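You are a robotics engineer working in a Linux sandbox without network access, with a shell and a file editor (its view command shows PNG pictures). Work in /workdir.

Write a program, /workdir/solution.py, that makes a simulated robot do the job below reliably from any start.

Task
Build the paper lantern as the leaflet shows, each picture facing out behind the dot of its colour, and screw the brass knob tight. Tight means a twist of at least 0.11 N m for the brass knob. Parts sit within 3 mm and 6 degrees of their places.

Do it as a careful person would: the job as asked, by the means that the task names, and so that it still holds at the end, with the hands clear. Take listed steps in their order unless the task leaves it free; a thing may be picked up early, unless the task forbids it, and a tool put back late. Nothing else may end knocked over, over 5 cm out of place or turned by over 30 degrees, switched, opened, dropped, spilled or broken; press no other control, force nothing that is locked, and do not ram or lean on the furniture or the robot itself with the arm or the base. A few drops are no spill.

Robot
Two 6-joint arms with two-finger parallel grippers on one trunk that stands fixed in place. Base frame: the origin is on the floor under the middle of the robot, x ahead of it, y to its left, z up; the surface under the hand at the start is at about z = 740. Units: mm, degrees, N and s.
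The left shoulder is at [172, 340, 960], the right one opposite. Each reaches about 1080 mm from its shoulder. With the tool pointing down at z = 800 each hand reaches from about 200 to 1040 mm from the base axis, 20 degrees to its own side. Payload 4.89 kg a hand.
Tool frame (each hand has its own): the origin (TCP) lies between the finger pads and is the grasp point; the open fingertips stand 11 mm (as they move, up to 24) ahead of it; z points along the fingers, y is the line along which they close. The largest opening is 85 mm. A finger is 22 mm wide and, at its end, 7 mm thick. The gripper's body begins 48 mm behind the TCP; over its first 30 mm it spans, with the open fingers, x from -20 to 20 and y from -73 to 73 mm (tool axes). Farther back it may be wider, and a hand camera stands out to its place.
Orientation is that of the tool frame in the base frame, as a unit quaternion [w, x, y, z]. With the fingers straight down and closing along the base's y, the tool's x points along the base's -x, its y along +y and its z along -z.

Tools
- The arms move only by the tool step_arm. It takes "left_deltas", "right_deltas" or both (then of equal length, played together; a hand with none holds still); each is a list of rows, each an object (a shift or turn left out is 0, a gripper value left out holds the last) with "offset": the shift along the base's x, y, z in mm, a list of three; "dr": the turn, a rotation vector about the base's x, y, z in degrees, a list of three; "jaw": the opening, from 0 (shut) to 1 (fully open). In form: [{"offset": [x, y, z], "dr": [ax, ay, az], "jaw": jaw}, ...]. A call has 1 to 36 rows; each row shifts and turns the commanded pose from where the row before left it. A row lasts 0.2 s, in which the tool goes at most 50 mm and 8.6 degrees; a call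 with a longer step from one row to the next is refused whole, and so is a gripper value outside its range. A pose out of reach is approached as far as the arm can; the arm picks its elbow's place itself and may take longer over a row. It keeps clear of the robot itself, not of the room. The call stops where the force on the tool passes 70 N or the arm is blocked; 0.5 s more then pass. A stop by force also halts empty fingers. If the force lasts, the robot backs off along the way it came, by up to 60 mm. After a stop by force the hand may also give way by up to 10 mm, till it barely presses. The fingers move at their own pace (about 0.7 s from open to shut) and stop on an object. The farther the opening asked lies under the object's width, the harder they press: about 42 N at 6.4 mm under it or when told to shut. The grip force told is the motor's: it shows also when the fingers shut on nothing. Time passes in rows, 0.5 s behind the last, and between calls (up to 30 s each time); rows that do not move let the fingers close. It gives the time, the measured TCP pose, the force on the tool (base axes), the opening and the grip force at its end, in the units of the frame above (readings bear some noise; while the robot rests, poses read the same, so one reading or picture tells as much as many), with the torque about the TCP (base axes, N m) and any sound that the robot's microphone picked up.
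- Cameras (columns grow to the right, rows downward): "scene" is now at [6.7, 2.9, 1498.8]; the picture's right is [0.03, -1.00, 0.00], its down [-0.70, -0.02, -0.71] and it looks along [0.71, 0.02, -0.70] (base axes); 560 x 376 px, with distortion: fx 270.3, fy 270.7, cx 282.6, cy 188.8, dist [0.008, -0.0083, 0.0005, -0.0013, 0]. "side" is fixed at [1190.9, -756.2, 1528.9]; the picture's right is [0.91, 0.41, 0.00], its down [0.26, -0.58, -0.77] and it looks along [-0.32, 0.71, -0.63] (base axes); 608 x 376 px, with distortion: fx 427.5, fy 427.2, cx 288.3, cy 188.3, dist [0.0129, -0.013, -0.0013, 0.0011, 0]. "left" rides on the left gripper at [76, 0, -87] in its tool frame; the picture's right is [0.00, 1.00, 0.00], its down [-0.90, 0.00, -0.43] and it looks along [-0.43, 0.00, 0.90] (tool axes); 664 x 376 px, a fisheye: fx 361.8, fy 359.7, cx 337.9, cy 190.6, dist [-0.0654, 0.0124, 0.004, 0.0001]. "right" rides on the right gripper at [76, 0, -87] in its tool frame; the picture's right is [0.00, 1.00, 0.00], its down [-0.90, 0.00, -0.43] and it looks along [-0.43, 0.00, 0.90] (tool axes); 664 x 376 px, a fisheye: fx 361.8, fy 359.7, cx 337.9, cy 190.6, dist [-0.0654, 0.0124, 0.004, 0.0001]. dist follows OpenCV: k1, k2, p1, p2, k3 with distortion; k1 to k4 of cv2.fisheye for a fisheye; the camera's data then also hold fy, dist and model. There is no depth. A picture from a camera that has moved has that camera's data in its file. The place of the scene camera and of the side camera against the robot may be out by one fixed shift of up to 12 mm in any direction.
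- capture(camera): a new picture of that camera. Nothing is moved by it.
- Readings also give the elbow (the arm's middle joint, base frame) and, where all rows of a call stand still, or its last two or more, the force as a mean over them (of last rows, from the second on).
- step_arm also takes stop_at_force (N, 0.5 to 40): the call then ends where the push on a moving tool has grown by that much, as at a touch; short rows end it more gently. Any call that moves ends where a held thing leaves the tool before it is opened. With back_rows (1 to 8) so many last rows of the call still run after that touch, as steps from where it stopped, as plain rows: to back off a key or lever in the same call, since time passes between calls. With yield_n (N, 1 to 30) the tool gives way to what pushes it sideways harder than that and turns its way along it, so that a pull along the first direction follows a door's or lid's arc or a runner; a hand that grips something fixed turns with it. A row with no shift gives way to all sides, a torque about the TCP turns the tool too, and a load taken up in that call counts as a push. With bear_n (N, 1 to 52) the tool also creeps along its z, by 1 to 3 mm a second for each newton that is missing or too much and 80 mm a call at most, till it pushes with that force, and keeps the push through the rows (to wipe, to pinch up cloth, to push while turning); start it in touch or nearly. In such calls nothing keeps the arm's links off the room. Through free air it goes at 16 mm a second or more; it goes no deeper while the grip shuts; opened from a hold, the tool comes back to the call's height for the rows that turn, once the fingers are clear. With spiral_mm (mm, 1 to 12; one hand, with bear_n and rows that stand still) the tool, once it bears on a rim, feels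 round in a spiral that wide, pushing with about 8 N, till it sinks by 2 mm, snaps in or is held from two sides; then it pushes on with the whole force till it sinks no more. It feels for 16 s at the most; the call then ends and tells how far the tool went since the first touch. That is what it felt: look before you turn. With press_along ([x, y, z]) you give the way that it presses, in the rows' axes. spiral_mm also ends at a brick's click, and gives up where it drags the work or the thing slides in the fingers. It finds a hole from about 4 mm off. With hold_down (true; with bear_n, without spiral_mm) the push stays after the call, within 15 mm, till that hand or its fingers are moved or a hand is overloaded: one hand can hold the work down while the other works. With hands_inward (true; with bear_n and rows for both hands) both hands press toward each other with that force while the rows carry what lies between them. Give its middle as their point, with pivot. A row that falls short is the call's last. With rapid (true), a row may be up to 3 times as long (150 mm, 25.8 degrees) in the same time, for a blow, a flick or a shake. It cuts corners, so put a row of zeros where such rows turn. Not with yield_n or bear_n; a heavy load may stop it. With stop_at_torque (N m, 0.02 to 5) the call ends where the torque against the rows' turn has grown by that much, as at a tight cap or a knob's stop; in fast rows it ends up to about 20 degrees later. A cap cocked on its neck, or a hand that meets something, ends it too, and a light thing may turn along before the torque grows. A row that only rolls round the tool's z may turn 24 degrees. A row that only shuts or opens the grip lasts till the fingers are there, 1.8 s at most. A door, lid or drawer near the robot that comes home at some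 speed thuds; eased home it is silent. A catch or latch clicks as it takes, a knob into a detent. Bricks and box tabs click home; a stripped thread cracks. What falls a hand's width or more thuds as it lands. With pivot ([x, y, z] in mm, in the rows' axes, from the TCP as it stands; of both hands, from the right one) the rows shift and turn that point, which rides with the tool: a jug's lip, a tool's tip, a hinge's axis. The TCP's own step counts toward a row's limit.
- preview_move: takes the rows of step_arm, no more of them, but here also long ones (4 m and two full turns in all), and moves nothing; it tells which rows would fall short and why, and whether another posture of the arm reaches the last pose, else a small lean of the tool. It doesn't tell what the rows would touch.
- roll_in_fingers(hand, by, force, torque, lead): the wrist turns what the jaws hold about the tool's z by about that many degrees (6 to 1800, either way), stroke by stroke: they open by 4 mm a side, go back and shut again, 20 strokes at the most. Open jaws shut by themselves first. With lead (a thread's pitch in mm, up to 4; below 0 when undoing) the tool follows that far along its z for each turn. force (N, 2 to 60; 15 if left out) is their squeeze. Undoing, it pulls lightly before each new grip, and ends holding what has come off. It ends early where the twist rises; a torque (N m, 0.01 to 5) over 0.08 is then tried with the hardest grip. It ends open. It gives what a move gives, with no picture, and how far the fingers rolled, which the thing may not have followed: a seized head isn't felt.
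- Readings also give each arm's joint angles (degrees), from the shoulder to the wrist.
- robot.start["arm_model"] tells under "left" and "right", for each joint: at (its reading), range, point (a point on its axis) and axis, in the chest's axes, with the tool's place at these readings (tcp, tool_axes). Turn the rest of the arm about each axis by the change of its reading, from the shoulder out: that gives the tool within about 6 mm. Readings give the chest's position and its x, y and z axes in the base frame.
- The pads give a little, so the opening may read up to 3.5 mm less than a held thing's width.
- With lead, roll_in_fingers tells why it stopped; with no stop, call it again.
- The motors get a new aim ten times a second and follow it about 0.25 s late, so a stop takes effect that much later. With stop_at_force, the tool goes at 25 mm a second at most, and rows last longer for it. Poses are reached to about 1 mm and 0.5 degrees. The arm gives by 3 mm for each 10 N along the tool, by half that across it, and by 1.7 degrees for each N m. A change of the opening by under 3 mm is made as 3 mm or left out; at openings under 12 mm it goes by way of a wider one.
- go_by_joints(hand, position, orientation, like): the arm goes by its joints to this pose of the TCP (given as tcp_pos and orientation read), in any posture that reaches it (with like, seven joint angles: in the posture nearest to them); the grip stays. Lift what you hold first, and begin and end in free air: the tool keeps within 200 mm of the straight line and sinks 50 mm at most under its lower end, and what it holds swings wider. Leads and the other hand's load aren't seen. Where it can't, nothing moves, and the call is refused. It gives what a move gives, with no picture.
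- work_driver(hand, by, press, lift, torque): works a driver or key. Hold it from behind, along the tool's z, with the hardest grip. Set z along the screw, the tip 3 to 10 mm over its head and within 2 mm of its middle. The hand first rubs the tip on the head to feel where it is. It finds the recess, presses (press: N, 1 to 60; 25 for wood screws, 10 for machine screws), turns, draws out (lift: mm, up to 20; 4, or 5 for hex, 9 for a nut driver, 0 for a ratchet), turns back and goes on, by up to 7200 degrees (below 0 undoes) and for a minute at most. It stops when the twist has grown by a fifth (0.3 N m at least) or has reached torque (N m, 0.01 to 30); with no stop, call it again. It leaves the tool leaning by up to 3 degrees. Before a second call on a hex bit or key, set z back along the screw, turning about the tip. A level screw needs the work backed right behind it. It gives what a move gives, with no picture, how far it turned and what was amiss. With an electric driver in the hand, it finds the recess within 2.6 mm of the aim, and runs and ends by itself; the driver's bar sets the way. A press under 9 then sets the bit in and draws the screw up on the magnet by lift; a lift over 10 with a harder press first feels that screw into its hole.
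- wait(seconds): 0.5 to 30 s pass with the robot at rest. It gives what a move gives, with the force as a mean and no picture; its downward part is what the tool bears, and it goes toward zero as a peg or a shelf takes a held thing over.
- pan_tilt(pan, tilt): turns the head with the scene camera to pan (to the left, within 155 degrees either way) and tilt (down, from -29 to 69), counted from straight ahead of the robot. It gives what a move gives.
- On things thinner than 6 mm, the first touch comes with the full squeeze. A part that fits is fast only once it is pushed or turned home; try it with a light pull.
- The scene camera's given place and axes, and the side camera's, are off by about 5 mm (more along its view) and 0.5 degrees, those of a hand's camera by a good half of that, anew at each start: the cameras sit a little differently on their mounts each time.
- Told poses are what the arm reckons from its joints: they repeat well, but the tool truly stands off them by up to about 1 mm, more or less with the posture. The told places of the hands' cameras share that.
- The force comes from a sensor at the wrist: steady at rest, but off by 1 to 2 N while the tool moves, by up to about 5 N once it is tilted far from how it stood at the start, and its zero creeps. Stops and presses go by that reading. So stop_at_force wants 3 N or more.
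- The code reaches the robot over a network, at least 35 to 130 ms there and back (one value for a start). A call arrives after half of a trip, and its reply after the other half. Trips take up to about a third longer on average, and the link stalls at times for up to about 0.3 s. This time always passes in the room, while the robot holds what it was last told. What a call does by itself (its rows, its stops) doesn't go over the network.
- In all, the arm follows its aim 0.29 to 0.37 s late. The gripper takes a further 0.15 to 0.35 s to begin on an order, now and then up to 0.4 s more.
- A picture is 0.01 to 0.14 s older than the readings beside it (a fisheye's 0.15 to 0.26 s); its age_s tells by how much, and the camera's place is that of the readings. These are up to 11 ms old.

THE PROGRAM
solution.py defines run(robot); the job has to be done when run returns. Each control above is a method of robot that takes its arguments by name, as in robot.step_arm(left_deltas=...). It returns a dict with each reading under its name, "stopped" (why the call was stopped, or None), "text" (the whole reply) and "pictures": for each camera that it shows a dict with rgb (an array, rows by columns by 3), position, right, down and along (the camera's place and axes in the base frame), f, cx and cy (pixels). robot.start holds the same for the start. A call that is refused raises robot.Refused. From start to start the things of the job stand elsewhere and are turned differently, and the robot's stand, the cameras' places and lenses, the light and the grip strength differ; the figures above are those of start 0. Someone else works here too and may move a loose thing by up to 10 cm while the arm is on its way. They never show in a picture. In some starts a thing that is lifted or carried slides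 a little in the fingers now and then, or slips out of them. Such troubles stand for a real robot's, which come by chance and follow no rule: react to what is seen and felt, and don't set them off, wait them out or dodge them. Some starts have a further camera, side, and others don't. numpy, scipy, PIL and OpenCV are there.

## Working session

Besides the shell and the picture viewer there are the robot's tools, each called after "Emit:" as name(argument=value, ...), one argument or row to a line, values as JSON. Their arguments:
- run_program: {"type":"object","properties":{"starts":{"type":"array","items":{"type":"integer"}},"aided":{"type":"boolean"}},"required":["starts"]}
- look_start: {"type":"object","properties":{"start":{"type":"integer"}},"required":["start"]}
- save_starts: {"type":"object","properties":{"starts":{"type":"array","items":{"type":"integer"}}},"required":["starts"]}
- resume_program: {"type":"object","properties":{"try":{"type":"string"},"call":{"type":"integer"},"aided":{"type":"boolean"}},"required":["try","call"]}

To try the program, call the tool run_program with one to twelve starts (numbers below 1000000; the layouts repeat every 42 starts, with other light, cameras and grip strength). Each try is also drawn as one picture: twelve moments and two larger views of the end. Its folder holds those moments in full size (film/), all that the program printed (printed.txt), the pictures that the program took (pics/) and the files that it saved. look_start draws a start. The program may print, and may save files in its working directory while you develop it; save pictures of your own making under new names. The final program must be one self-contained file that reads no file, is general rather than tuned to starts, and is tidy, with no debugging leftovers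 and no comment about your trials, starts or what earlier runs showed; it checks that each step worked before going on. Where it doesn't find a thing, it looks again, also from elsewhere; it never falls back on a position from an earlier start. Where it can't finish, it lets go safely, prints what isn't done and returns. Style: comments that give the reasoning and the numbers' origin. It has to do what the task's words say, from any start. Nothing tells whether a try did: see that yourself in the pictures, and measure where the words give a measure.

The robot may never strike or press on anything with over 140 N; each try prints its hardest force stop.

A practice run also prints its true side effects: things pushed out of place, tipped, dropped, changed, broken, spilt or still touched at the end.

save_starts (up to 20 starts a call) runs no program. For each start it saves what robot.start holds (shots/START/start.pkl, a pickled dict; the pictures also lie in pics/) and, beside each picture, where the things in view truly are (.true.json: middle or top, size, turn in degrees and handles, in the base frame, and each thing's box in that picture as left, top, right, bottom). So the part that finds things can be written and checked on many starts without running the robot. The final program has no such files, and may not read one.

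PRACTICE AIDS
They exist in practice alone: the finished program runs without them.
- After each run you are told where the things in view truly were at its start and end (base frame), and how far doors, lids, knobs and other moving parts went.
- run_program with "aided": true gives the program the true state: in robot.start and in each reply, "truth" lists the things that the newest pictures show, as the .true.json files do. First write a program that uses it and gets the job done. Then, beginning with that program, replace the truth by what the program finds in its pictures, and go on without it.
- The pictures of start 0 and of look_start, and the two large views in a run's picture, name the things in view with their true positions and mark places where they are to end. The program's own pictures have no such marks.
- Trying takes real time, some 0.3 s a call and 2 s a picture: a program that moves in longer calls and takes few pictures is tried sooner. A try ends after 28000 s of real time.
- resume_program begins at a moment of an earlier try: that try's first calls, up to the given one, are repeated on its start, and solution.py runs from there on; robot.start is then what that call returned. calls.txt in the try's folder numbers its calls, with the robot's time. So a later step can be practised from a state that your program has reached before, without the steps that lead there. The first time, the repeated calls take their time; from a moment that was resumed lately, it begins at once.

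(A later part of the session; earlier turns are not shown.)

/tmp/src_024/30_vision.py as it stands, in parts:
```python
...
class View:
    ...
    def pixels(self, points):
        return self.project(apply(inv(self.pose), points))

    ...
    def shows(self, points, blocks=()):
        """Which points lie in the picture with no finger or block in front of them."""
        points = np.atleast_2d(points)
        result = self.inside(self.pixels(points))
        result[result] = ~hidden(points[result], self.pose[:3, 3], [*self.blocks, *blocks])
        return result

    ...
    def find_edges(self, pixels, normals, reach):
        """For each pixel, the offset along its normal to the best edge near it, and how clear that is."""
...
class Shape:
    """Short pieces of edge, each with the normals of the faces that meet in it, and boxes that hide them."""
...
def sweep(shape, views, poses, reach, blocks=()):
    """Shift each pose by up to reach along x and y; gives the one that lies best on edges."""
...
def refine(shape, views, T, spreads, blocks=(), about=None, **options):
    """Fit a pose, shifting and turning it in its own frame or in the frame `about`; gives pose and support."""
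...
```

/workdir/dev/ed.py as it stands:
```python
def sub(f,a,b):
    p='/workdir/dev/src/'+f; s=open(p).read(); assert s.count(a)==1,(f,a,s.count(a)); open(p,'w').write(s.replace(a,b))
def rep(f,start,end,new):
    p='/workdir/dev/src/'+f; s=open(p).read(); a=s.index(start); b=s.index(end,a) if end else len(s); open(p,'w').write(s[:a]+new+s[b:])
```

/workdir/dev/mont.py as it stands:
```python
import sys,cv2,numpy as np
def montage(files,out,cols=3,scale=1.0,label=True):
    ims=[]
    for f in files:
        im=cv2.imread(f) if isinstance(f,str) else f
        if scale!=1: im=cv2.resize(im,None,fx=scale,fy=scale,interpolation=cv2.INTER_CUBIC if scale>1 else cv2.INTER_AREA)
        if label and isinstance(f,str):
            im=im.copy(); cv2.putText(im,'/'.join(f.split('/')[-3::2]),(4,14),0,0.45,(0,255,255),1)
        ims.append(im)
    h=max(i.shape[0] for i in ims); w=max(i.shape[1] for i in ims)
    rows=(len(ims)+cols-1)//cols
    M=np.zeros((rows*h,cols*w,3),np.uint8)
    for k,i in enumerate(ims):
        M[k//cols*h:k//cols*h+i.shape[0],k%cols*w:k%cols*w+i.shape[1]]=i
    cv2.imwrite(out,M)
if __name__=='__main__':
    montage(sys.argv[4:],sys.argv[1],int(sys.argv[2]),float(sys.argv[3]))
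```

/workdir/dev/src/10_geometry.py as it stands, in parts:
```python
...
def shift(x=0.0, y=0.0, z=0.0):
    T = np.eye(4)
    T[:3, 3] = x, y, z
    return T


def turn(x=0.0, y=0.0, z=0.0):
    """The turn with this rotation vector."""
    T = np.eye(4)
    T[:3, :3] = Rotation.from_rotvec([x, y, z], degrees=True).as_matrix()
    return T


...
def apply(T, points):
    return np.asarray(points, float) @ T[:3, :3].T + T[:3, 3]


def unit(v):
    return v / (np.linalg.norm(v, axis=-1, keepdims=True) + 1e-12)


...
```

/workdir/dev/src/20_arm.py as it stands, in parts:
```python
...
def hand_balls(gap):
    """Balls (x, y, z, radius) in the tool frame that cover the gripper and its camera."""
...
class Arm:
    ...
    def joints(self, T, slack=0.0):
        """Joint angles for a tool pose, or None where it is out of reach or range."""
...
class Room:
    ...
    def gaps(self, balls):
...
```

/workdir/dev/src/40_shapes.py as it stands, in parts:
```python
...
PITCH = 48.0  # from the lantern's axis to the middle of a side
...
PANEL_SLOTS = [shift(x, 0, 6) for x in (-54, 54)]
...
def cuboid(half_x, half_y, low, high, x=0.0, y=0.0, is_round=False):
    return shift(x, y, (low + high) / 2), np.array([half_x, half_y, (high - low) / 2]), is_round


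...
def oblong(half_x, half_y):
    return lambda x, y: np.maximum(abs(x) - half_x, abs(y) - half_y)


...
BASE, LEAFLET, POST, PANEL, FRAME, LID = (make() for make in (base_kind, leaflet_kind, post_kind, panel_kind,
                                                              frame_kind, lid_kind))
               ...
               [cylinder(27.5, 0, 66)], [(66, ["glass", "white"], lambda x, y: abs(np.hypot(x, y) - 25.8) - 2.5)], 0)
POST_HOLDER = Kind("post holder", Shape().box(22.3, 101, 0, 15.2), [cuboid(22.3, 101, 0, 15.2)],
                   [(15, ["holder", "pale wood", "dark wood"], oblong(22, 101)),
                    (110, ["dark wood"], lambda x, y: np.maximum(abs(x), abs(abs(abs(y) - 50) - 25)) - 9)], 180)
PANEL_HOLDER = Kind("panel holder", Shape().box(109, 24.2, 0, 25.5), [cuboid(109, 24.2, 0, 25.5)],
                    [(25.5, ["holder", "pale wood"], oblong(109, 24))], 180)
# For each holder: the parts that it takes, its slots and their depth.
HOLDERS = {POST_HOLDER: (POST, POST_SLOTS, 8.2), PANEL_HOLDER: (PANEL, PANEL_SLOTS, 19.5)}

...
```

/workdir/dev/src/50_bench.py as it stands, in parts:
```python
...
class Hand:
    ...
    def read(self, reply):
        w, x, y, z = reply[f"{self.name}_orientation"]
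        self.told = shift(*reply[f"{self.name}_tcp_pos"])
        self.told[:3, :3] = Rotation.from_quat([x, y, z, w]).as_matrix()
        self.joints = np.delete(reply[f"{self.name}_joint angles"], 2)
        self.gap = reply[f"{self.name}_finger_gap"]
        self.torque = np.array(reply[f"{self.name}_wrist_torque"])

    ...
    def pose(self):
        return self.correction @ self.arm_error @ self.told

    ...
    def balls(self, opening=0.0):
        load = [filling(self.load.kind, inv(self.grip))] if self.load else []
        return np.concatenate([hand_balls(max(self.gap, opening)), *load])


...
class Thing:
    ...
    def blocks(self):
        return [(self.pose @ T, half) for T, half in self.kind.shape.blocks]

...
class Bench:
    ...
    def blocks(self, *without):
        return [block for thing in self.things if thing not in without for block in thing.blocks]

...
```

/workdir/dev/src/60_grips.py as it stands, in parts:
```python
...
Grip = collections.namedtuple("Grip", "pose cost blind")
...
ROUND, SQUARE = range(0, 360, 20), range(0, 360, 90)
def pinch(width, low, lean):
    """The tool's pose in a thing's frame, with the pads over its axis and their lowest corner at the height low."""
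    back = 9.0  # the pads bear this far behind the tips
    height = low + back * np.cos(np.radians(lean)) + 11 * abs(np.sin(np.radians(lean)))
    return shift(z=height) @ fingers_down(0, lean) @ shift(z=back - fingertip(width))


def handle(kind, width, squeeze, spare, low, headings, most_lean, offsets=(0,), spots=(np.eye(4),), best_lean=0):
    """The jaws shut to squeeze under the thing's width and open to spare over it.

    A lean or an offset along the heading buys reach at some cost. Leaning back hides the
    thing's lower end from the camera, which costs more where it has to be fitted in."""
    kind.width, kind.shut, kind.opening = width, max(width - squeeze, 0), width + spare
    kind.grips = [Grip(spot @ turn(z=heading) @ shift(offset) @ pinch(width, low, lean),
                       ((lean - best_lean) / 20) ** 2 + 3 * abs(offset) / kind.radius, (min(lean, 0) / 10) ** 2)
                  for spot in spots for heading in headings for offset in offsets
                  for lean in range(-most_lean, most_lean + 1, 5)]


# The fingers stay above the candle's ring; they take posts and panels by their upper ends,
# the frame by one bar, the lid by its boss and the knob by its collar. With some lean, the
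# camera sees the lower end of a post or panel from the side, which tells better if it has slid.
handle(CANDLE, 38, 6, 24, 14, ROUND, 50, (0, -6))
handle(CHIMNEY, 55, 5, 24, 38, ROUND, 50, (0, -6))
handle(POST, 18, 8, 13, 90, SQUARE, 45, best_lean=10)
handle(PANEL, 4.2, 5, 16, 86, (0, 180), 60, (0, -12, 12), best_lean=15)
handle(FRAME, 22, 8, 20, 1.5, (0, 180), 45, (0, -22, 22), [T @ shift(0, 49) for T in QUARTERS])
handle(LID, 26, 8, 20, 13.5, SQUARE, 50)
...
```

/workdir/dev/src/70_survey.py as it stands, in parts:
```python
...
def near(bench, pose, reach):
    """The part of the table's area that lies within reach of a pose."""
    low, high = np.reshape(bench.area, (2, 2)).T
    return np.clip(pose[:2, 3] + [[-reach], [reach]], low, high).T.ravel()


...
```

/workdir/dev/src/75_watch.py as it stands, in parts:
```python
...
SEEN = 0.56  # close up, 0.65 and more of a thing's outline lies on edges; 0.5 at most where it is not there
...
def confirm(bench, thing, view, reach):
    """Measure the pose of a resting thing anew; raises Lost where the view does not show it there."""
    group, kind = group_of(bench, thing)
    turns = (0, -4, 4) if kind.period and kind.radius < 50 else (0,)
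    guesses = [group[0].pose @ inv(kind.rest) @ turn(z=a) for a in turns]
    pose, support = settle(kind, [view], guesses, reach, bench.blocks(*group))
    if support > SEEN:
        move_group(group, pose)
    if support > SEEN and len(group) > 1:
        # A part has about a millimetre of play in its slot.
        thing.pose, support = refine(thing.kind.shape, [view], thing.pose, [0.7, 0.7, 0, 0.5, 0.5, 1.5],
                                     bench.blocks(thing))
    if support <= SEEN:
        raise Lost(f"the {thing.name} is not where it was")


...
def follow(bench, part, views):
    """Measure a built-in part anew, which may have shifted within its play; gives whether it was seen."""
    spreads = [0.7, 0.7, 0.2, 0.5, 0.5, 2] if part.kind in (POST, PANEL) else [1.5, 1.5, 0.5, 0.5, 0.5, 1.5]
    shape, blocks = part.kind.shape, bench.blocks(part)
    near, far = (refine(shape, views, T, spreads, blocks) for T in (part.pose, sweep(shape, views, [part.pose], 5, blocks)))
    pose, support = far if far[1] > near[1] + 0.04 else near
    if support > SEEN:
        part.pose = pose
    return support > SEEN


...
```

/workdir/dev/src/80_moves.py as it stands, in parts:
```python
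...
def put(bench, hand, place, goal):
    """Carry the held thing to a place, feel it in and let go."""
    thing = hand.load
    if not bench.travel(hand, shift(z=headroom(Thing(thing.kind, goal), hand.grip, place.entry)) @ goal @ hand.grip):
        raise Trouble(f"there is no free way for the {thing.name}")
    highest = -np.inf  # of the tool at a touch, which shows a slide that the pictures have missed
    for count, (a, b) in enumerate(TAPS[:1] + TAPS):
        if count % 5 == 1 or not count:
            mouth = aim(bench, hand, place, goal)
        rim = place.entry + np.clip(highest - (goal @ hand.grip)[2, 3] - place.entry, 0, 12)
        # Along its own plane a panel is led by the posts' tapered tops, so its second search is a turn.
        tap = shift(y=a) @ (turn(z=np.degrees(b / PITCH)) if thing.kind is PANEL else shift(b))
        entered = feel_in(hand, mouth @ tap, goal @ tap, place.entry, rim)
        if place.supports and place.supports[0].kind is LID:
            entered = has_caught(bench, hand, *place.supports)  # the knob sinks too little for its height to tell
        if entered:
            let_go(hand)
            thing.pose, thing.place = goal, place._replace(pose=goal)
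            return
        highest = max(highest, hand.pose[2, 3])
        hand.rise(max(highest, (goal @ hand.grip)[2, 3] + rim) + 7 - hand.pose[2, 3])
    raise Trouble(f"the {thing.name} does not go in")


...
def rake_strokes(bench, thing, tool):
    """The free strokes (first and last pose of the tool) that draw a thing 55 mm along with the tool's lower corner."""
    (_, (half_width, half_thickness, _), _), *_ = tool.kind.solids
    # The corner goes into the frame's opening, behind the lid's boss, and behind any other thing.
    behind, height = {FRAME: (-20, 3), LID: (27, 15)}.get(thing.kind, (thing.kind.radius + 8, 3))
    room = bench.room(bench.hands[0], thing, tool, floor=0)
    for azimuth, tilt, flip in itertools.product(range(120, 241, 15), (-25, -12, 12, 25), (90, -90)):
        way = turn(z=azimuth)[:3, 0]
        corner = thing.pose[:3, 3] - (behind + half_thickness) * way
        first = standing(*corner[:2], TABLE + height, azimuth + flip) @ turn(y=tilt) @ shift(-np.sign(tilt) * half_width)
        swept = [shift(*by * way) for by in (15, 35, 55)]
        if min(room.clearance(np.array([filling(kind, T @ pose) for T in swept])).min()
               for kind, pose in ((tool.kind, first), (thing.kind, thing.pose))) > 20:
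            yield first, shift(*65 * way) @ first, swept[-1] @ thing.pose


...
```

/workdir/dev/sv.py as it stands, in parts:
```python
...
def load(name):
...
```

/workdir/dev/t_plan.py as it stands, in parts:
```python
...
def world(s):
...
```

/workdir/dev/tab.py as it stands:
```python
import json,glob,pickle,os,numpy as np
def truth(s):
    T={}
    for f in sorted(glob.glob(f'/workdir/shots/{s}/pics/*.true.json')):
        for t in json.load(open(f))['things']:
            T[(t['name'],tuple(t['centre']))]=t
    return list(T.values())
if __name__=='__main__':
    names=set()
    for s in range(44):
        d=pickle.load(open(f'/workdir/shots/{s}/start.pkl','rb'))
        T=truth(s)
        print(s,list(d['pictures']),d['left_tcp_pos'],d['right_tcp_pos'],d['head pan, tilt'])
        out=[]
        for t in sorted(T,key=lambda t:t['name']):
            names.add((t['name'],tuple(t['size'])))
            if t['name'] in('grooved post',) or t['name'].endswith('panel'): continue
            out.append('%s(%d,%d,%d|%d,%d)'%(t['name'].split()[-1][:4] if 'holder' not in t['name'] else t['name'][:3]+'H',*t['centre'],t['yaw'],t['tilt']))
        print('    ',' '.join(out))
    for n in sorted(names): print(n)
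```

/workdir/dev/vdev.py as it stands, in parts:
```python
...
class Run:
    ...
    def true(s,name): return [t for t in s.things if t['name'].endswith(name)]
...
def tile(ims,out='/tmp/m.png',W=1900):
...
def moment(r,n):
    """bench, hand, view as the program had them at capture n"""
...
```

View /tmp/m.png

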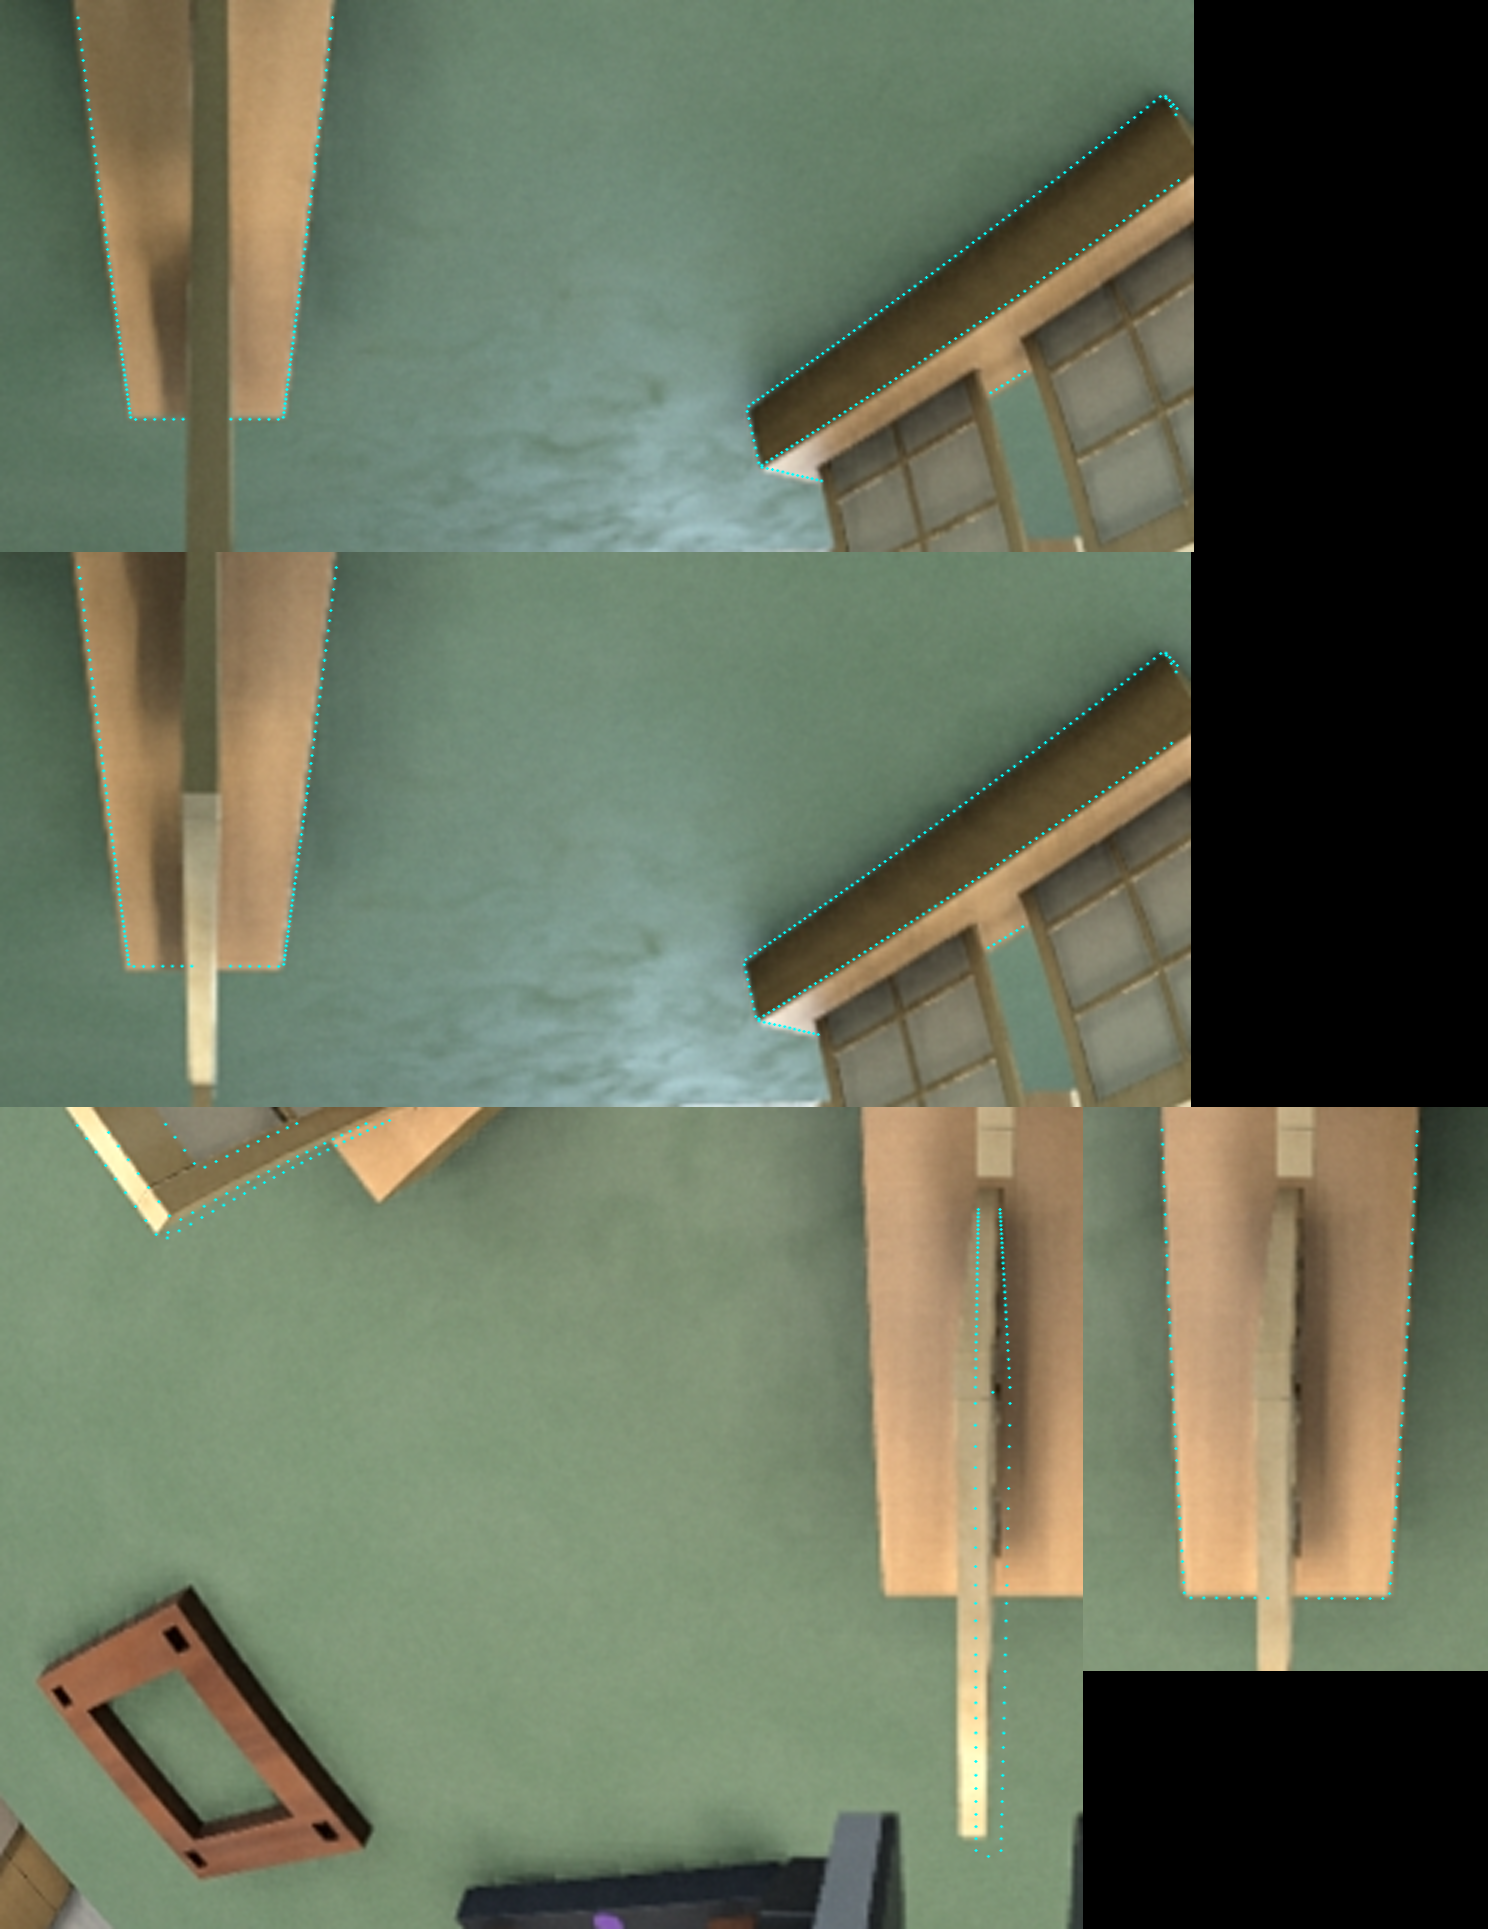

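```bash
cd /workdir/dev; sed -n 40,80p vdev.py; cat > /tmp/h.py <<'EOF'
exec(open('/workdir/dev/vdev.py').read())
rows=[]
for d in sorted(glob.glob('/workdir/runs/02[56]_*')):
    r=Run(os.path.basename(d))
    for f in sorted(glob.glob(d+'/cap/*.state')):
        n=int(os.path.basename(f)[:4])
        if not os.path.exists(f[:-5]+'pkl'): continue
        b,h,v=moment(r,n)
        for H in b.all(PANEL_HOLDER):
            c=[t for t in v.truth or [] if t['name']=='panel holder' and np.linalg.norm(np.array(t['centre'][:2])-H.pose[:2,3])<15]
            if not c: continue
            T=H.pose.copy(); T[:2,3]=c[0]['centre'][:2]
            for e in (1,-1):
                E=T@turn(z=90-90*e)
                pts=apply(E,[(109,y,25.5) for y in (-20,-16,-12,-8,8,12,16,20)])
                eye=apply(inv(E),v.pose[:3,3])
                if v.shows(pts,b.blocks(H)).all() and np.linalg.norm(eye-[109,0,25])<330 and abs(eye[1])<80:
                    px=v.pixels(pts); nr=v.pixels(pts+E[:3,0])-px; s=np.linalg.norm(nr,axis=1)
                    off,cl=v.find_edges(px,unit(nr),7*s.mean())
                    if cl.mean()>0.6: rows.append(((109-eye[0])/(eye[2]-25.5),np.median(off/s),np.linalg.norm(eye-[109,0,25])))
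rows=np.array(rows); print(len(rows))
for lo in np.arange(-1,2,0.2):
    m=(rows[:,0]>=lo)&(rows[:,0]<lo+0.2)
    if m.any(): print('%.1f n %d  med %.2f sd %.2f dist %.0f'%(lo+.1,m.sum(),np.median(rows[m,1]),rows[m,1].std(),rows[m,2].mean()))
EOF
python /tmp/h.py
```

```text
    for px,nr,ln in pts:
        for p in px:
            q=(p-lo+0.5)*zoom-0.5; cv2.circle(im,(int(q[0]*16),int(q[1]*16)),14,(255,255,0),-1,cv2.LINE_AA,4)
    return im
def tile(ims,out='/tmp/m.png',W=1900):
    rows=[[]]
    for im in ims:
        if rows[-1] and sum(i.shape[1] for i in rows[-1])+im.shape[1]>W: rows.append([])
        rows[-1].append(im[:,:W])
    H=sum(max(i.shape[0] for i in r) for r in rows); o=np.zeros((H,max(sum(i.shape[1] for i in r) for r in rows),3),np.uint8); y=0
    for r in rows:
        x=0
        for i in r: o[y:y+i.shape[0],x:x+i.shape[1]]=i; x+=i.shape[1]
        y+=max(i.shape[0] for i in r)
    cv2.imwrite(out,o)
RUNS=[os.path.basename(p) for p in sorted(glob.glob('/workdir/runs/019_*')+glob.glob('/workdir/runs/020_*'))]
KINDS={k.name:k for k in (BASE,LEAFLET,POST,PANEL,FRAME,LID,LYING_KNOB,CANDLE,CHIMNEY,POST_HOLDER,PANEL_HOLDER)}
SHAPES={n:k.shape for n,k in KINDS.items()}
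def blocks_of(kind,T): return [(T@B,h) for B,h in kind.shape.blocks]
KN={k:v for k,v in list(globals().items()) if isinstance(v,Kind)}
class FB(Bench):
    def __init__(s): s.things=[]; s.unknown=[]; s.walls=[]
def moment(r,n):
    """bench, hand, view as the program had them at capture n"""
    d=pickle.load(open('%s/cap/%04d.state'%(r.dir,n),'rb')); b=FB(); b.things=[Thing(KN[k],p) for k,p,*_ in d['things']]; b.walls=d['walls']
    for t,(k,p,nm,pp,e,s) in zip(b.things,d['things']): t.name=nm; t.place=Place(pp,e,tuple(b.things[i] for i in s))
    b.hands=list(r.hands.values())
    for h,c,k,l,a in zip(b.hands,d['cam'],d['corr'],d['load'],d.get('arm',[np.eye(4)]*2)):
        h.arm_error=a; h.camera_error=c; h.correction=k; h.load=None
        if l: h.load,h.grip=b.things[l[0]],l[1]
    v=r.view(n); v.hand.pose=v.hand.correction@v.hand.arm_error@v.hand.told
    return b,v.hand,v
def overlay(b,v,zoom=1.4,kinds=None):
    im=cv2.resize(v.rgb[...,::-1].astype(np.uint8),None,fx=zoom,fy=zoom,interpolation=cv2.INTER_CUBIC)
    for t in b.things:
        if kinds and t.kind not in kinds: continue
        for p in t.kind.shape.outline(v,inv(v.pose)@t.pose,b.blocks(t))[1]:
            q=(p+0.5)*zoom-0.5; cv2.circle(im,(int(q[0]*16),int(q[1]*16)),12,(255,0,255),-1,cv2.LINE_AA,4)
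    cv2.putText(im,str(v.n),(3,14),0,.5,(0,255,255)); return im
def six(D): return '(%.1f %.1f %.1f|%.1f %.1f %.1f)'%(*D[:3,3],*rotvec(D))
149
-0.9 n 9  med -2.12 sd 0.31 dist 282
-0.7 n 4  med -1.97 sd 0.27 dist 208
-0.5 n 1  med -1.74 sd 0.00 dist 189
-0.3 n 20  med -1.42 sd 1.25 dist 223
-0.1 n 3  med -0.95 sd 0.57 dist 231
0.1 n 8  med -0.98 sd 0.20 dist 292
0.3 n 2  med -1.47 sd 0.09 dist 210
0.7 n 46  med 0.37 sd 0.42 dist 264
0.9 n 21  med 0.80 sd 0.27 dist 225
1.1 n 10  med 0.98 sd 0.47 dist 239
1.3 n 1  med 1.48 sd 0.00 dist 306
1.5 n 3  med 1.79 sd 0.59 dist 230
1.7 n 3  med 2.50 sd 0.42 dist 308
```

```bash
cd /workdir/runs/026_start1045; grep -n -B14 -A8 'left the fingers' log.txt | grep -v 'tip err' | cut -c1-190 | head -40; cd ../026_start1043; grep -E '^==|RAKE|raked' log.txt | cut -c1-150; python - <<'EOF'
import json,glob
S={}
for f in glob.glob('/workdir/shots/*/pics/*scene.true.json')[:30]:
    for t in json.load(open(f))['things']: S[t['name']]=t['size']
print(S)
EOF
```

```text
== choose frame [ 946.9 -257.1  740. ] later right lean 5 cost 1.6 SEAT 0.2s
== choose lid [815.3 221.4 740. ] later left lean 20 cost 2.4 SEAT 0.1s
== choose knob [850.6 115.7 754.9] later left lean -68 cost 4.7 SEAT 0.2s
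== choose candle [1046.2  -95.3  740. ]  None 5.9s
== RAKE candle [1046.2  -95.3  740. ]
== SEARCH candle [1018.7 -142.9  740. ]
   raked [1015. -143.  740.] T[battery d[-0.  1.  0.] yaw -21.0/0 tilt 0/0.0]
== choose candle [1015. -143.  740.]  right lean 30 cost 4.2 SEAT 0.3s
== choose chimney [649.5 390.6 740. ]  left lean 15 cost 1.6 SEAT 0.6s
== choose post [1009.3  431.8  747. ]  left lean 20 cost 1.4 [852.1 -98.  747. ] 0.3s
== choose post [852.1 -98.  747. ]  right lean 15 cost 0.7 SEAT 0.1s
== choose post [910.6 410.9 747. ]  left lean 25 cost 3.2 SEAT 0.1s
== choose post [862.3 400.7 747. ]  left lean 20 cost 1.0 SEAT 0.1s
== choose post [961.6 421.4 747. ]  left lean 15 cost 1.2 SEAT 0.1s
== choose green panel [ 896.8 -514.2  746. ]  right lean 15 cost 1.1 SEAT 0.1s
== choose purple panel [ 710.9 -329.6  746. ]  right lean 15 cost 1.1 SEAT 0.1s
== choose red panel [ 719.  -435.8  746. ]  right lean 20 cost 1.1 SEAT 0.1s
== choose yellow panel [ 851.3 -415.1  746. ]  None 1.4s
== RAKE yellow panel [ 851.3 -415.1  746. ]
{'battery candle': [38.0, 38.0, 50.0], 'frosted glass chimney': [55.0, 55.0, 66.0], 'grooved post': [18.0, 18.0, 130.0], 'yellow ginkgo panel': [85.0, 4.0, 108.0], 'red maple panel': [85.0, 4.0, 108.0], 'green bamboo panel': [85.0, 4.0, 108.0], 'purple violet panel': [85.0, 4.0, 108.0], 'top frame': [120.0, 120.0, 11.0], 'lantern lid': [84.0, 84.0, 35.0], 'brass knob': [25.0, 25.0, 33.0], 'panel holder': [216.0, 48.0, 28.0], 'leaflet': [420.0, 193.0, 265.0], 'post holder': [44.0, 200.0, 18.0], 'iron lantern base': [132.0, 132.0, 26.0]}
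```

View /workdir/runs/026_start1045/film.png

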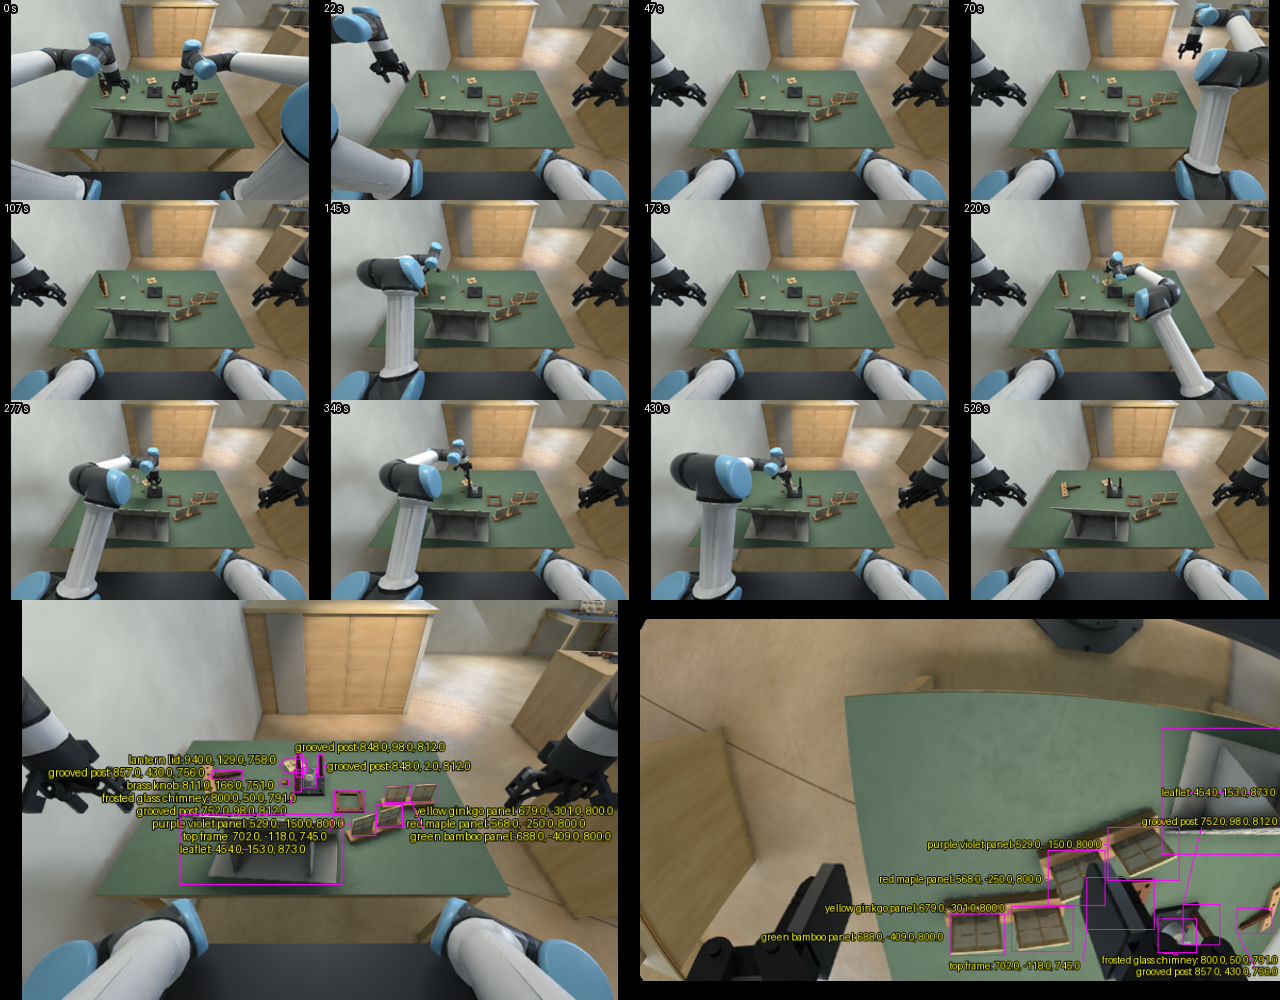

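```bash
cd /workdir/runs/026_start1045; n=$(grep -n 'SEARCH post' log.txt | cut -d: -f1); sed -n "$((n-16)),$((n+8))p" log.txt | grep -v 'tip err' | cut -c1-220; cd ..; grep -l 'left the fingers' */printed.txt; for f in $(grep -l 'left the fingers' 02[345]*/printed.txt); do d=$(dirname $f); grep -h -B8 -A3 -E 'leaves|left the|no longer' $d/log.txt | grep -v 'tip err' | cut -c1-220 | head -14; done
```

```text
CHECKPOINT 207
== choose post [855.1 516.5 747. ]  left lean 10 cost 0.7 SEAT 0.1s
#208 t=442  left_deltas=20 rows -> [852.2, 515.7, 918.6] F[0.7, 0.2, 0.6] T[0.0, 0.12, -0.01] gap 31.2/0.1  
#209 capture left
   confirm post (0.6 -0.1 0.0|-0.0 -0.0 0.1) sup 0.89 0.88 T[grooved d[-0.3  0.7 -0. ] yaw 22.0/22 tilt 0/0.0]
#210 t=444  left_deltas=3 rows -> [853.4, 515.6, 916.9] F[0.7, 0.1, 0.2] T[0.0, 0.1, 0.0] gap 31.2/0.0  
#211 t=447  left_deltas=12 rows stop_at_force=6.0 -> [853.6, 515.7, 865.2] F[0.6, 0.1, 0.8] T[0.01, 0.11, -0.01] gap 31.2/0.0  
#212 capture left
   confirm post (-0.3 0.0 0.0|0.0 -0.1 0.0) sup 0.87 0.86 T[grooved d[-0.7  0.5 -0. ] yaw 22.0/22 tilt 0/0.1]
#213 t=448  left_deltas=3 rows -> [852.5, 515.7, 862.2] F[1.1, 0.5, 0.3] T[-0.04, 0.16, -0.02] gap 31.2/0.1  
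#214 t=450  left_deltas=1 rows -> [852.5, 515.7, 862.3] F[0.8, 0.5, 0.2] T[-0.05, 0.12, -0.01] gap 17.9/27.5  
#215 t=453  left_deltas=13 rows stop_at_force=20 -> [853.1, 515.4, 918.8] F[1.2, 0.1, 0.0] T[0.01, 0.18, -0.02] gap 17.9/27.5  
#216 t=456  left_deltas=26 rows -> [820.0, 441.2, 1038.2] F[0.4, 0.0, -0.1] T[0.0, 0.06, -0.01] gap 9.9/0.0 stopped in row 7 (left hand): the held thing left the tool heard:thud
#217 t=457  left_deltas=1 rows -> [820.0, 441.2, 1038.1] F[0.4, 0.2, 0.4] T[-0.01, 0.08, -0.01] gap 31.2/0.1  
#218 t=460  left_deltas=8 rows -> [819.7, 441.4, 1103.4] F[0.4, -0.3, -0.1] T[0.08, 0.05, -0.02] gap 31.2/0.1  
== SEARCH post [822.9 442.5 923. ]
#219 t=462  left_deltas=7 rows -> [738.7, 442.6, 949.2] F[0.9, 0.1, 0.6] T[-0.01, 0.14, -0.02] gap 85.3/0.2  
#220 capture left
   find post [683.9 303.5 740. ] 0 score 0.00 0.0s
#221 t=465  left_deltas=9 rows -> [759.0, 496.8, 949.7] F[-0.2, 0.3, -0.2] T[-0.03, -0.03, -0.02] gap 85.3/0.0  
#222 capture left
   find post [683.9 303.5 740. ] 0 score 0.00 0.0s
#223 t=468  left_deltas=7 rows -> [696.0, 488.9, 920.5] F[0.7, 0.7, -0.2] T[-0.05, 0.1, -0.05] gap 85.3/0.0  
#224 capture left
024_start254/printed.txt
026_start1045/printed.txt
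#262 t=559  right_deltas=3 rows -> [383.0, 337.2, 839.4] F[-0.4, -0.1, -0.1] T[0.01, -0.06, 0.0] gap 46.0/0.1  
#263 t=562  right_deltas=13 rows stop_at_force=6.0 -> [383.2, 337.8, 781.4] F[-0.8, -0.4, 0.2] T[0.04, -0.12, 0.02] gap 46.0/0.1  
#264 capture right
   confirm lid (-0.0 -0.0 0.0|0.0 0.0 -0.0) sup 0.90 T[lantern d[-0.3  0.1  0.5] yaw 108.0/18 tilt 0/0.0]
#265 t=564  right_deltas=3 rows -> [383.5, 336.6, 778.6] F[-0.9, -0.3, 0.2] T[0.03, -0.13, 0.01] gap 46.0/0.0  
#266 t=566  right_deltas=1 rows -> [383.6, 336.6, 779.0] F[0.0, 0.0, 0.5] T[-0.02, 0.0, 0.01] gap 26.0/40.2  
#267 t=570  right_deltas=14 rows stop_at_force=20 -> [383.5, 338.0, 840.8] F[0.0, 0.4, -0.1] T[-0.06, 0.0, 0.0] gap 26.0/40.0  
#268 t=572  right_deltas=18 rows -> [633.1, 131.0, 951.7] F[-0.1, -0.1, -0.5] T[0.0, -0.02, 0.01] gap 16.4/0.0 stopped in row 12 (right hand): the held thing left the tool heard:thud
#269 t=574  right_deltas=6 rows -> [632.9, 131.2, 998.3] F[-0.2, -0.5, 0.1] T[0.06, -0.02, -0.01] gap 18.5/0.0  
#270 t=578  right_deltas=10 rows -> [557.5, 243.7, 933.0] F[-0.1, 0.7, -0.1] T[-0.1, -0.01, 0.02] gap 85.3/0.1  
#271 capture right
```

```bash
cd /workdir/dev; cat > /tmp/y.py <<'EOF'
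__name__='x'
exec(open('/workdir/dev/t_plan.py').read())
KN={k:v for k,v in list(globals().items()) if isinstance(v,Kind)}
b,dots=world(35)
d=pickle.load(open(sorted(glob.glob('/workdir/runs/026_start1043/state_*.pkl'))[-1],'rb'))
b.things=[Thing(KN[k],p) for k,p,*_ in d['things']]; b.walls=d['walls']
for t,(k,p,n,pp,e,s) in zip(b.things,d['things']): t.name=n; t.place=Place(pp,e,tuple(b.things[i] for i in s))
base=b.all(BASE)[0]; print(base.pose[:3,3],b.all(LEAFLET)[0].pose[:3,3],b.walls)
t=[x for x in b.things if x.name=='yellow panel'][0]
goal=base.pose @ d['dots']['yellow'] @ turn(z=90) @ shift(0, -PITCH, BASE_TOP)
for h in b.hands:
    room=b.room(h,t); res=[]
    for low in (86,92,97):
     for off in (0,-12,12,20):
      for head in (0,180):
       for lean in range(-70,71,5):
        g=turn(z=head)@shift(off)@pinch(4.2,low,lean)
        qs=[h.arm.joints(shift(z=z)@goal@g,7) for z in (0,126,63)]
        if any(q is None for q in qs): continue
        qs=np.array(qs); B=h.arm.balls(qs,hand_balls(PANEL.opening)); G=room.gaps(B); big=B[0,:,3]>20
        res.append((low,off,head,lean,G[:,big].min(),np.flatnonzero(big)[G[:,big].min(0).argmin()],G[:,~big].min(),qs[:,2].min(),np.round(qs[0])))
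    res.sort(key=lambda r:-min(r[4]/4,r[6],r[7]-9))
    for r in res[:14]: print('   ',h.name,'low %d off %d head %d lean %d links %.1f ball %d fingers %.1f elbow %.1f'%r[:8],r[8])
EOF
python /tmp/y.py
```

```text
[900.01 -49.95 740.  ] [ 558.79 -102.14  740.  ] [(array([[   1.,    0.,    0.,    0.],
       [   0.,    1.,    0., -820.],
       [   0.,    0.,    1., 1250.],
       [   0.,    0.,    0.,    1.]]), array([1500.,  100., 1250.]), False), (array([[   1.,    0.,    0.,    0.],
       [   0.,    1.,    0.,  720.],
       [   0.,    0.,    1., 1250.],
       [   0.,    0.,    0.,    1.]]), array([1500.,  100., 1250.]), False)]
    left low 97 off -12 head 180 lean 70 links 22.5 ball 59 fingers 1.1 elbow 11.7 [  5.  84.  18. 116.  21. -75.]
    left low 97 off 12 head 0 lean -70 links 22.5 ball 72 fingers 1.1 elbow 11.7 [  5.  84.  18. 116.  21. 105.]
    left low 97 off 20 head 0 lean -65 links 30.2 ball 72 fingers 1.0 elbow 7.5 [  5.  81.  19. 111.  26. 103.]
    left low 97 off 20 head 0 lean -70 links 28.7 ball 72 fingers -1.6 elbow 14.4 [  5.  82.  20. 115.  21. 104.]
    left low 92 off 0 head 0 lean -70 links 10.7 ball 72 fingers -2.6 elbow 6.7 [  6.  86.  13. 116.  21. 107.]
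    left low 92 off 0 head 180 lean 70 links 10.7 ball 59 fingers -2.6 elbow 6.7 [  6.  86.  13. 116.  21. -73.]
    left low 92 off -12 head 180 lean 70 links 19.5 ball 59 fingers -3.7 elbow 12.5 [  5.  84.  17. 116.  21. -75.]
    left low 92 off 12 head 0 lean -70 links 19.5 ball 72 fingers -3.7 elbow 12.5 [  5.  84.  17. 116.  21. 105.]
    left low 97 off 0 head 0 lean -70 links 13.2 ball 72 fingers 2.0 elbow 5.2 [  6.  86.  13. 116.  21. 107.]
    left low 97 off 0 head 180 lean 70 links 13.2 ball 59 fingers 2.0 elbow 5.2 [  6.  86.  13. 116.  21. -73.]
    left low 92 off 20 head 0 lean -65 links 27.7 ball 72 fingers -3.9 elbow 9.0 [  5.  82.  19. 112.  26. 103.]
    left low 92 off -12 head 180 lean 65 links 21.2 ball 59 fingers -0.1 elbow 3.8 [  6.  83.  17. 112.  26. -76.]
    left low 92 off 12 head 0 lean -65 links 21.2 ball 72 fingers -0.1 elbow 3.8 [  6.  83.  17. 112.  26. 104.]
    left low 86 off -12 head 180 lean 65 links 18.0 ball 59 fingers -6.0 elbow 6.4 [  6.  83.  17. 112.  26. -76.]
    right low 97 off 12 head 180 lean -55 links 11.7 ball 11 fingers 6.3 elbow 14.2 [  1.  73.  28. 102.  35.  91.]
    right low 97 off -12 head 0 lean 55 links 11.7 ball 11 fingers 6.3 elbow 14.2 [  1.  73.  28. 102.  35. -89.]
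    right low 97 off 20 head 180 lean -55 links 14.3 ball 11 fingers 2.9 elbow 15.3 [  0.  72.  29. 101.  35.  90.]
    right low 97 off 20 head 180 lean -60 links 10.0 ball 11 fingers 2.6 elbow 20.2 [ -0.  73.  30. 102.  30.  89.]
    right low 92 off 12 head 180 lean -55 links 9.8 ball 11 fingers 3.0 elbow 15.4 [  1.  73.  28. 102.  35.  91.]
    right low 92 off -12 head 0 lean 55 links 9.8 ball 11 fingers 3.0 elbow 15.4 [  1.  73.  28. 102.  35. -89.]
    right low 97 off 12 head 180 lean -60 links 7.6 ball 11 fingers 4.7 elbow 19.5 [  0.  73.  30. 103.  30.  90.]
    right low 97 off -12 head 0 lean 60 links 7.6 ball 11 fingers 4.7 elbow 19.5 [  0.  73.  30. 103.  30. -90.]
    right low 97 off 0 head 180 lean -55 links 7.5 ball 11 fingers 12.9 elbow 12.2 [  2.  73.  27. 103.  35.  93.]
    right low 97 off 0 head 0 lean 55 links 7.5 ball 11 fingers 12.9 elbow 12.2 [  2.  73.  27. 103.  35. -87.]
    right low 92 off 0 head 180 lean -55 links 5.6 ball 11 fingers 9.2 elbow 13.6 [  2.  74.  27. 103.  35.  93.]
    right low 92 off 0 head 0 lean 55 links 5.6 ball 11 fingers 9.2 elbow 13.6 [  2.  74.  27. 103.  35. -87.]
    right low 92 off -12 head 0 lean 60 links 5.4 ball 11 fingers 1.3 elbow 20.3 [  0.  73.  30. 103.  30. -90.]
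    right low 92 off 12 head 180 lean -60 links 5.4 ball 11 fingers 1.3 elbow 20.3 [  0.  73.  30. 103.  30.  90.]
```

```bash
cd /workdir/dev; cat > /tmp/e.py <<'EOF'
from ed import *
sub('40_shapes.py','''Shape().box(22.3, 101, 0, 15.2), [cuboid(22.3, 101, 0, 15.2)],
                   [(15, ["holder", "pale wood", "dark wood"], oblong(22, 101)),''','''Shape().box(22, 100, 0, 17.5), [cuboid(22, 100, 0, 18)],
                   [(17, ["holder", "pale wood", "dark wood"], oblong(22, 100)),''')
sub('40_shapes.py','''Shape().box(109, 24.2, 0, 25.5), [cuboid(109, 24.2, 0, 25.5)],
                    [(25.5, ["holder", "pale wood"], oblong(109, 24))]''','''Shape().box(108, 24, 0, 27.5), [cuboid(108, 24, 0, 28)],
                    [(27, ["holder", "pale wood"], oblong(108, 24))]''')
sub('40_shapes.py','POST_SLOTS, 8.2), PANEL_HOLDER: (PANEL, PANEL_SLOTS, 19.5)','POST_SLOTS, 10.5), PANEL_HOLDER: (PANEL, PANEL_SLOTS, 21.5)')
rep('60_grips.py','def handle(','# The fingers stay above','''def handle(kind, width, squeeze, spare, low, headings, most_lean, offsets=(), spots=(np.eye(4),), best_lean=0):
    """The jaws shut to squeeze under the thing's width and open to spare over it.

    A lean or an offset (along the heading, and up) buys reach at some cost. Leaning back hides
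    the thing's lower end from the camera, which costs more where it has to be fitted in."""
    kind.width, kind.shut, kind.opening = width, max(width - squeeze, 0), width + spare
    kind.grips = [Grip(spot @ turn(z=heading) @ shift(along, 0, up) @ pinch(width, low, lean),
                       ((lean - best_lean) / 20) ** 2 + 3 * abs(along) / kind.radius + up / 2, (min(lean, 0) / 10) ** 2)
                  for spot in spots for heading in headings for along, up in [(0, 0), *offsets]
                  for lean in range(-most_lean, most_lean + 1, 5)]


''')
sub('60_grips.py','14, ROUND, 50, (0, -6))','14, ROUND, 50, [(-6, 0)])')
sub('60_grips.py','38, ROUND, 50, (0, -6))','38, ROUND, 50, [(-6, 0)])')
sub('60_grips.py','60, (0, -12, 12), best','60, [(-12, 0), (12, 0), (-12, 7), (12, 7)], best')
sub('60_grips.py','45, (0, -22, 22), [T','45, [(-22, 0), (22, 0)], [T')
sub('75_watch.py','''    if support > SEEN and len(group) > 1:
        # A part has about a millimetre of play in its slot.
        thing.pose, support = refine(thing.kind.shape, [view], thing.pose, [0.7, 0.7, 0, 0.5, 0.5, 1.5],
                                     bench.blocks(thing))
    if support <= SEEN:
''','''    if support <= SEEN or len(group) > 1 and not follow(bench, thing, [view]):
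''')
sub('75_watch.py','''    """Measure a built-in part anew, which may have shifted within its play; gives whether it was seen."""''','''    """Measure a part in a holder or in the lantern anew, which may have shifted within its play; gives whether it was seen."""''')
sub('75_watch.py','''    near, far = (refine(shape, views, T, spreads, blocks) for T in (part.pose, sweep(shape, views, [part.pose], 5, blocks)))
    pose, support = far if far[1] > near[1] + 0.04 else near
''','''    leans = (0, -0.7, 0.7, -1.4, 1.4) if part.kind is PANEL else (0,)
    shifted = sweep(shape, views, [part.pose @ turn(x=a) for a in leans], 5, blocks)
    kept, moved = (refine(shape, views, T, spreads, blocks) for T in (part.pose, shifted))
    pose, support = moved if moved[1] > kept[1] + 0.04 else kept
''')
sub('80_moves.py','(-25, -12, 12, 25)','(-35, -20, 20, 35)')
sub('80_moves.py','''        # Along its own plane a panel is led by the posts' tapered tops, so its second search is a turn.
        tap = shift(y=a) @ (turn(z=np.degrees(b / PITCH)) if thing.kind is PANEL else shift(b))
''','''        tap = shift(b, a)
        if thing.kind is PANEL:
            # Along its own plane a panel is led by the posts' tapered tops, and a holder's slot is 4 mm too long.
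            tap = shift(y=a) @ (turn(z=np.degrees(b / PITCH)) if len(place.supports) == 2 else shift(3 * b))
''')
EOF
PYTHONPATH=. python /tmp/e.py
sed -i 's/PANEL_HOLDER):/POST_HOLDER):/; s/==.panel holder./=="post holder"/; s/T=H.pose.copy()/T=H.pose@turn(z=90)/; s/109/100/g; s/25\.5/17.5/g' /tmp/h.py; python /tmp/h.py
cat > /tmp/c.py <<'EOF'
exec(open('/workdir/dev/vdev.py').read())
r=Run('026_start1045'); ims=[]
for n in (220,222,224,226):
    b,h,v=moment(r,n); p=v.pixels(np.array([857,430,756.])).astype(int); lo=np.maximum(p-[100,90],0)
    ims.append(cv2.resize(v.rgb[lo[1]:p[1]+90,lo[0]:p[0]+100,::-1],None,fx=4,fy=4,interpolation=cv2.INTER_CUBIC)); print([t for t in v.truth if abs(t['centre'][0]-857)<2])
tile(ims,W=1700)
EOF
python /tmp/c.py
```

```text
39
-0.9 n 1  med -1.12 sd 0.00 dist 226
-0.7 n 3  med 0.61 sd 0.11 dist 207
-0.5 n 3  med 0.58 sd 0.20 dist 182
-0.3 n 16  med 0.30 sd 0.42 dist 219
-0.1 n 9  med 0.64 sd 0.17 dist 200
0.9 n 2  med -0.03 sd 0.12 dist 311
1.9 n 1  med 0.30 sd 0.00 dist 237
[{'name': 'grooved post', 'centre': [857.0, 430.0, 756.0], 'size': [18.0, 18.0, 130.0], 'yaw': 22.0, 'tilt': 97, 'foot_top_z': [739.0, 773.0]}]
[{'name': 'grooved post', 'centre': [857.0, 430.0, 756.0], 'size': [18.0, 18.0, 130.0], 'yaw': 22.0, 'tilt': 97, 'foot_top_z': [739.0, 773.0]}]
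[{'name': 'grooved post', 'centre': [857.0, 430.0, 756.0], 'size': [18.0, 18.0, 130.0], 'yaw': 22.0, 'tilt': 97, 'foot_top_z': [739.0, 773.0]}]
[{'name': 'grooved post', 'centre': [857.0, 430.0, 756.0], 'size': [18.0, 18.0, 130.0], 'yaw': 22.0, 'tilt': 97, 'foot_top_z': [739.0, 773.0]}]
```

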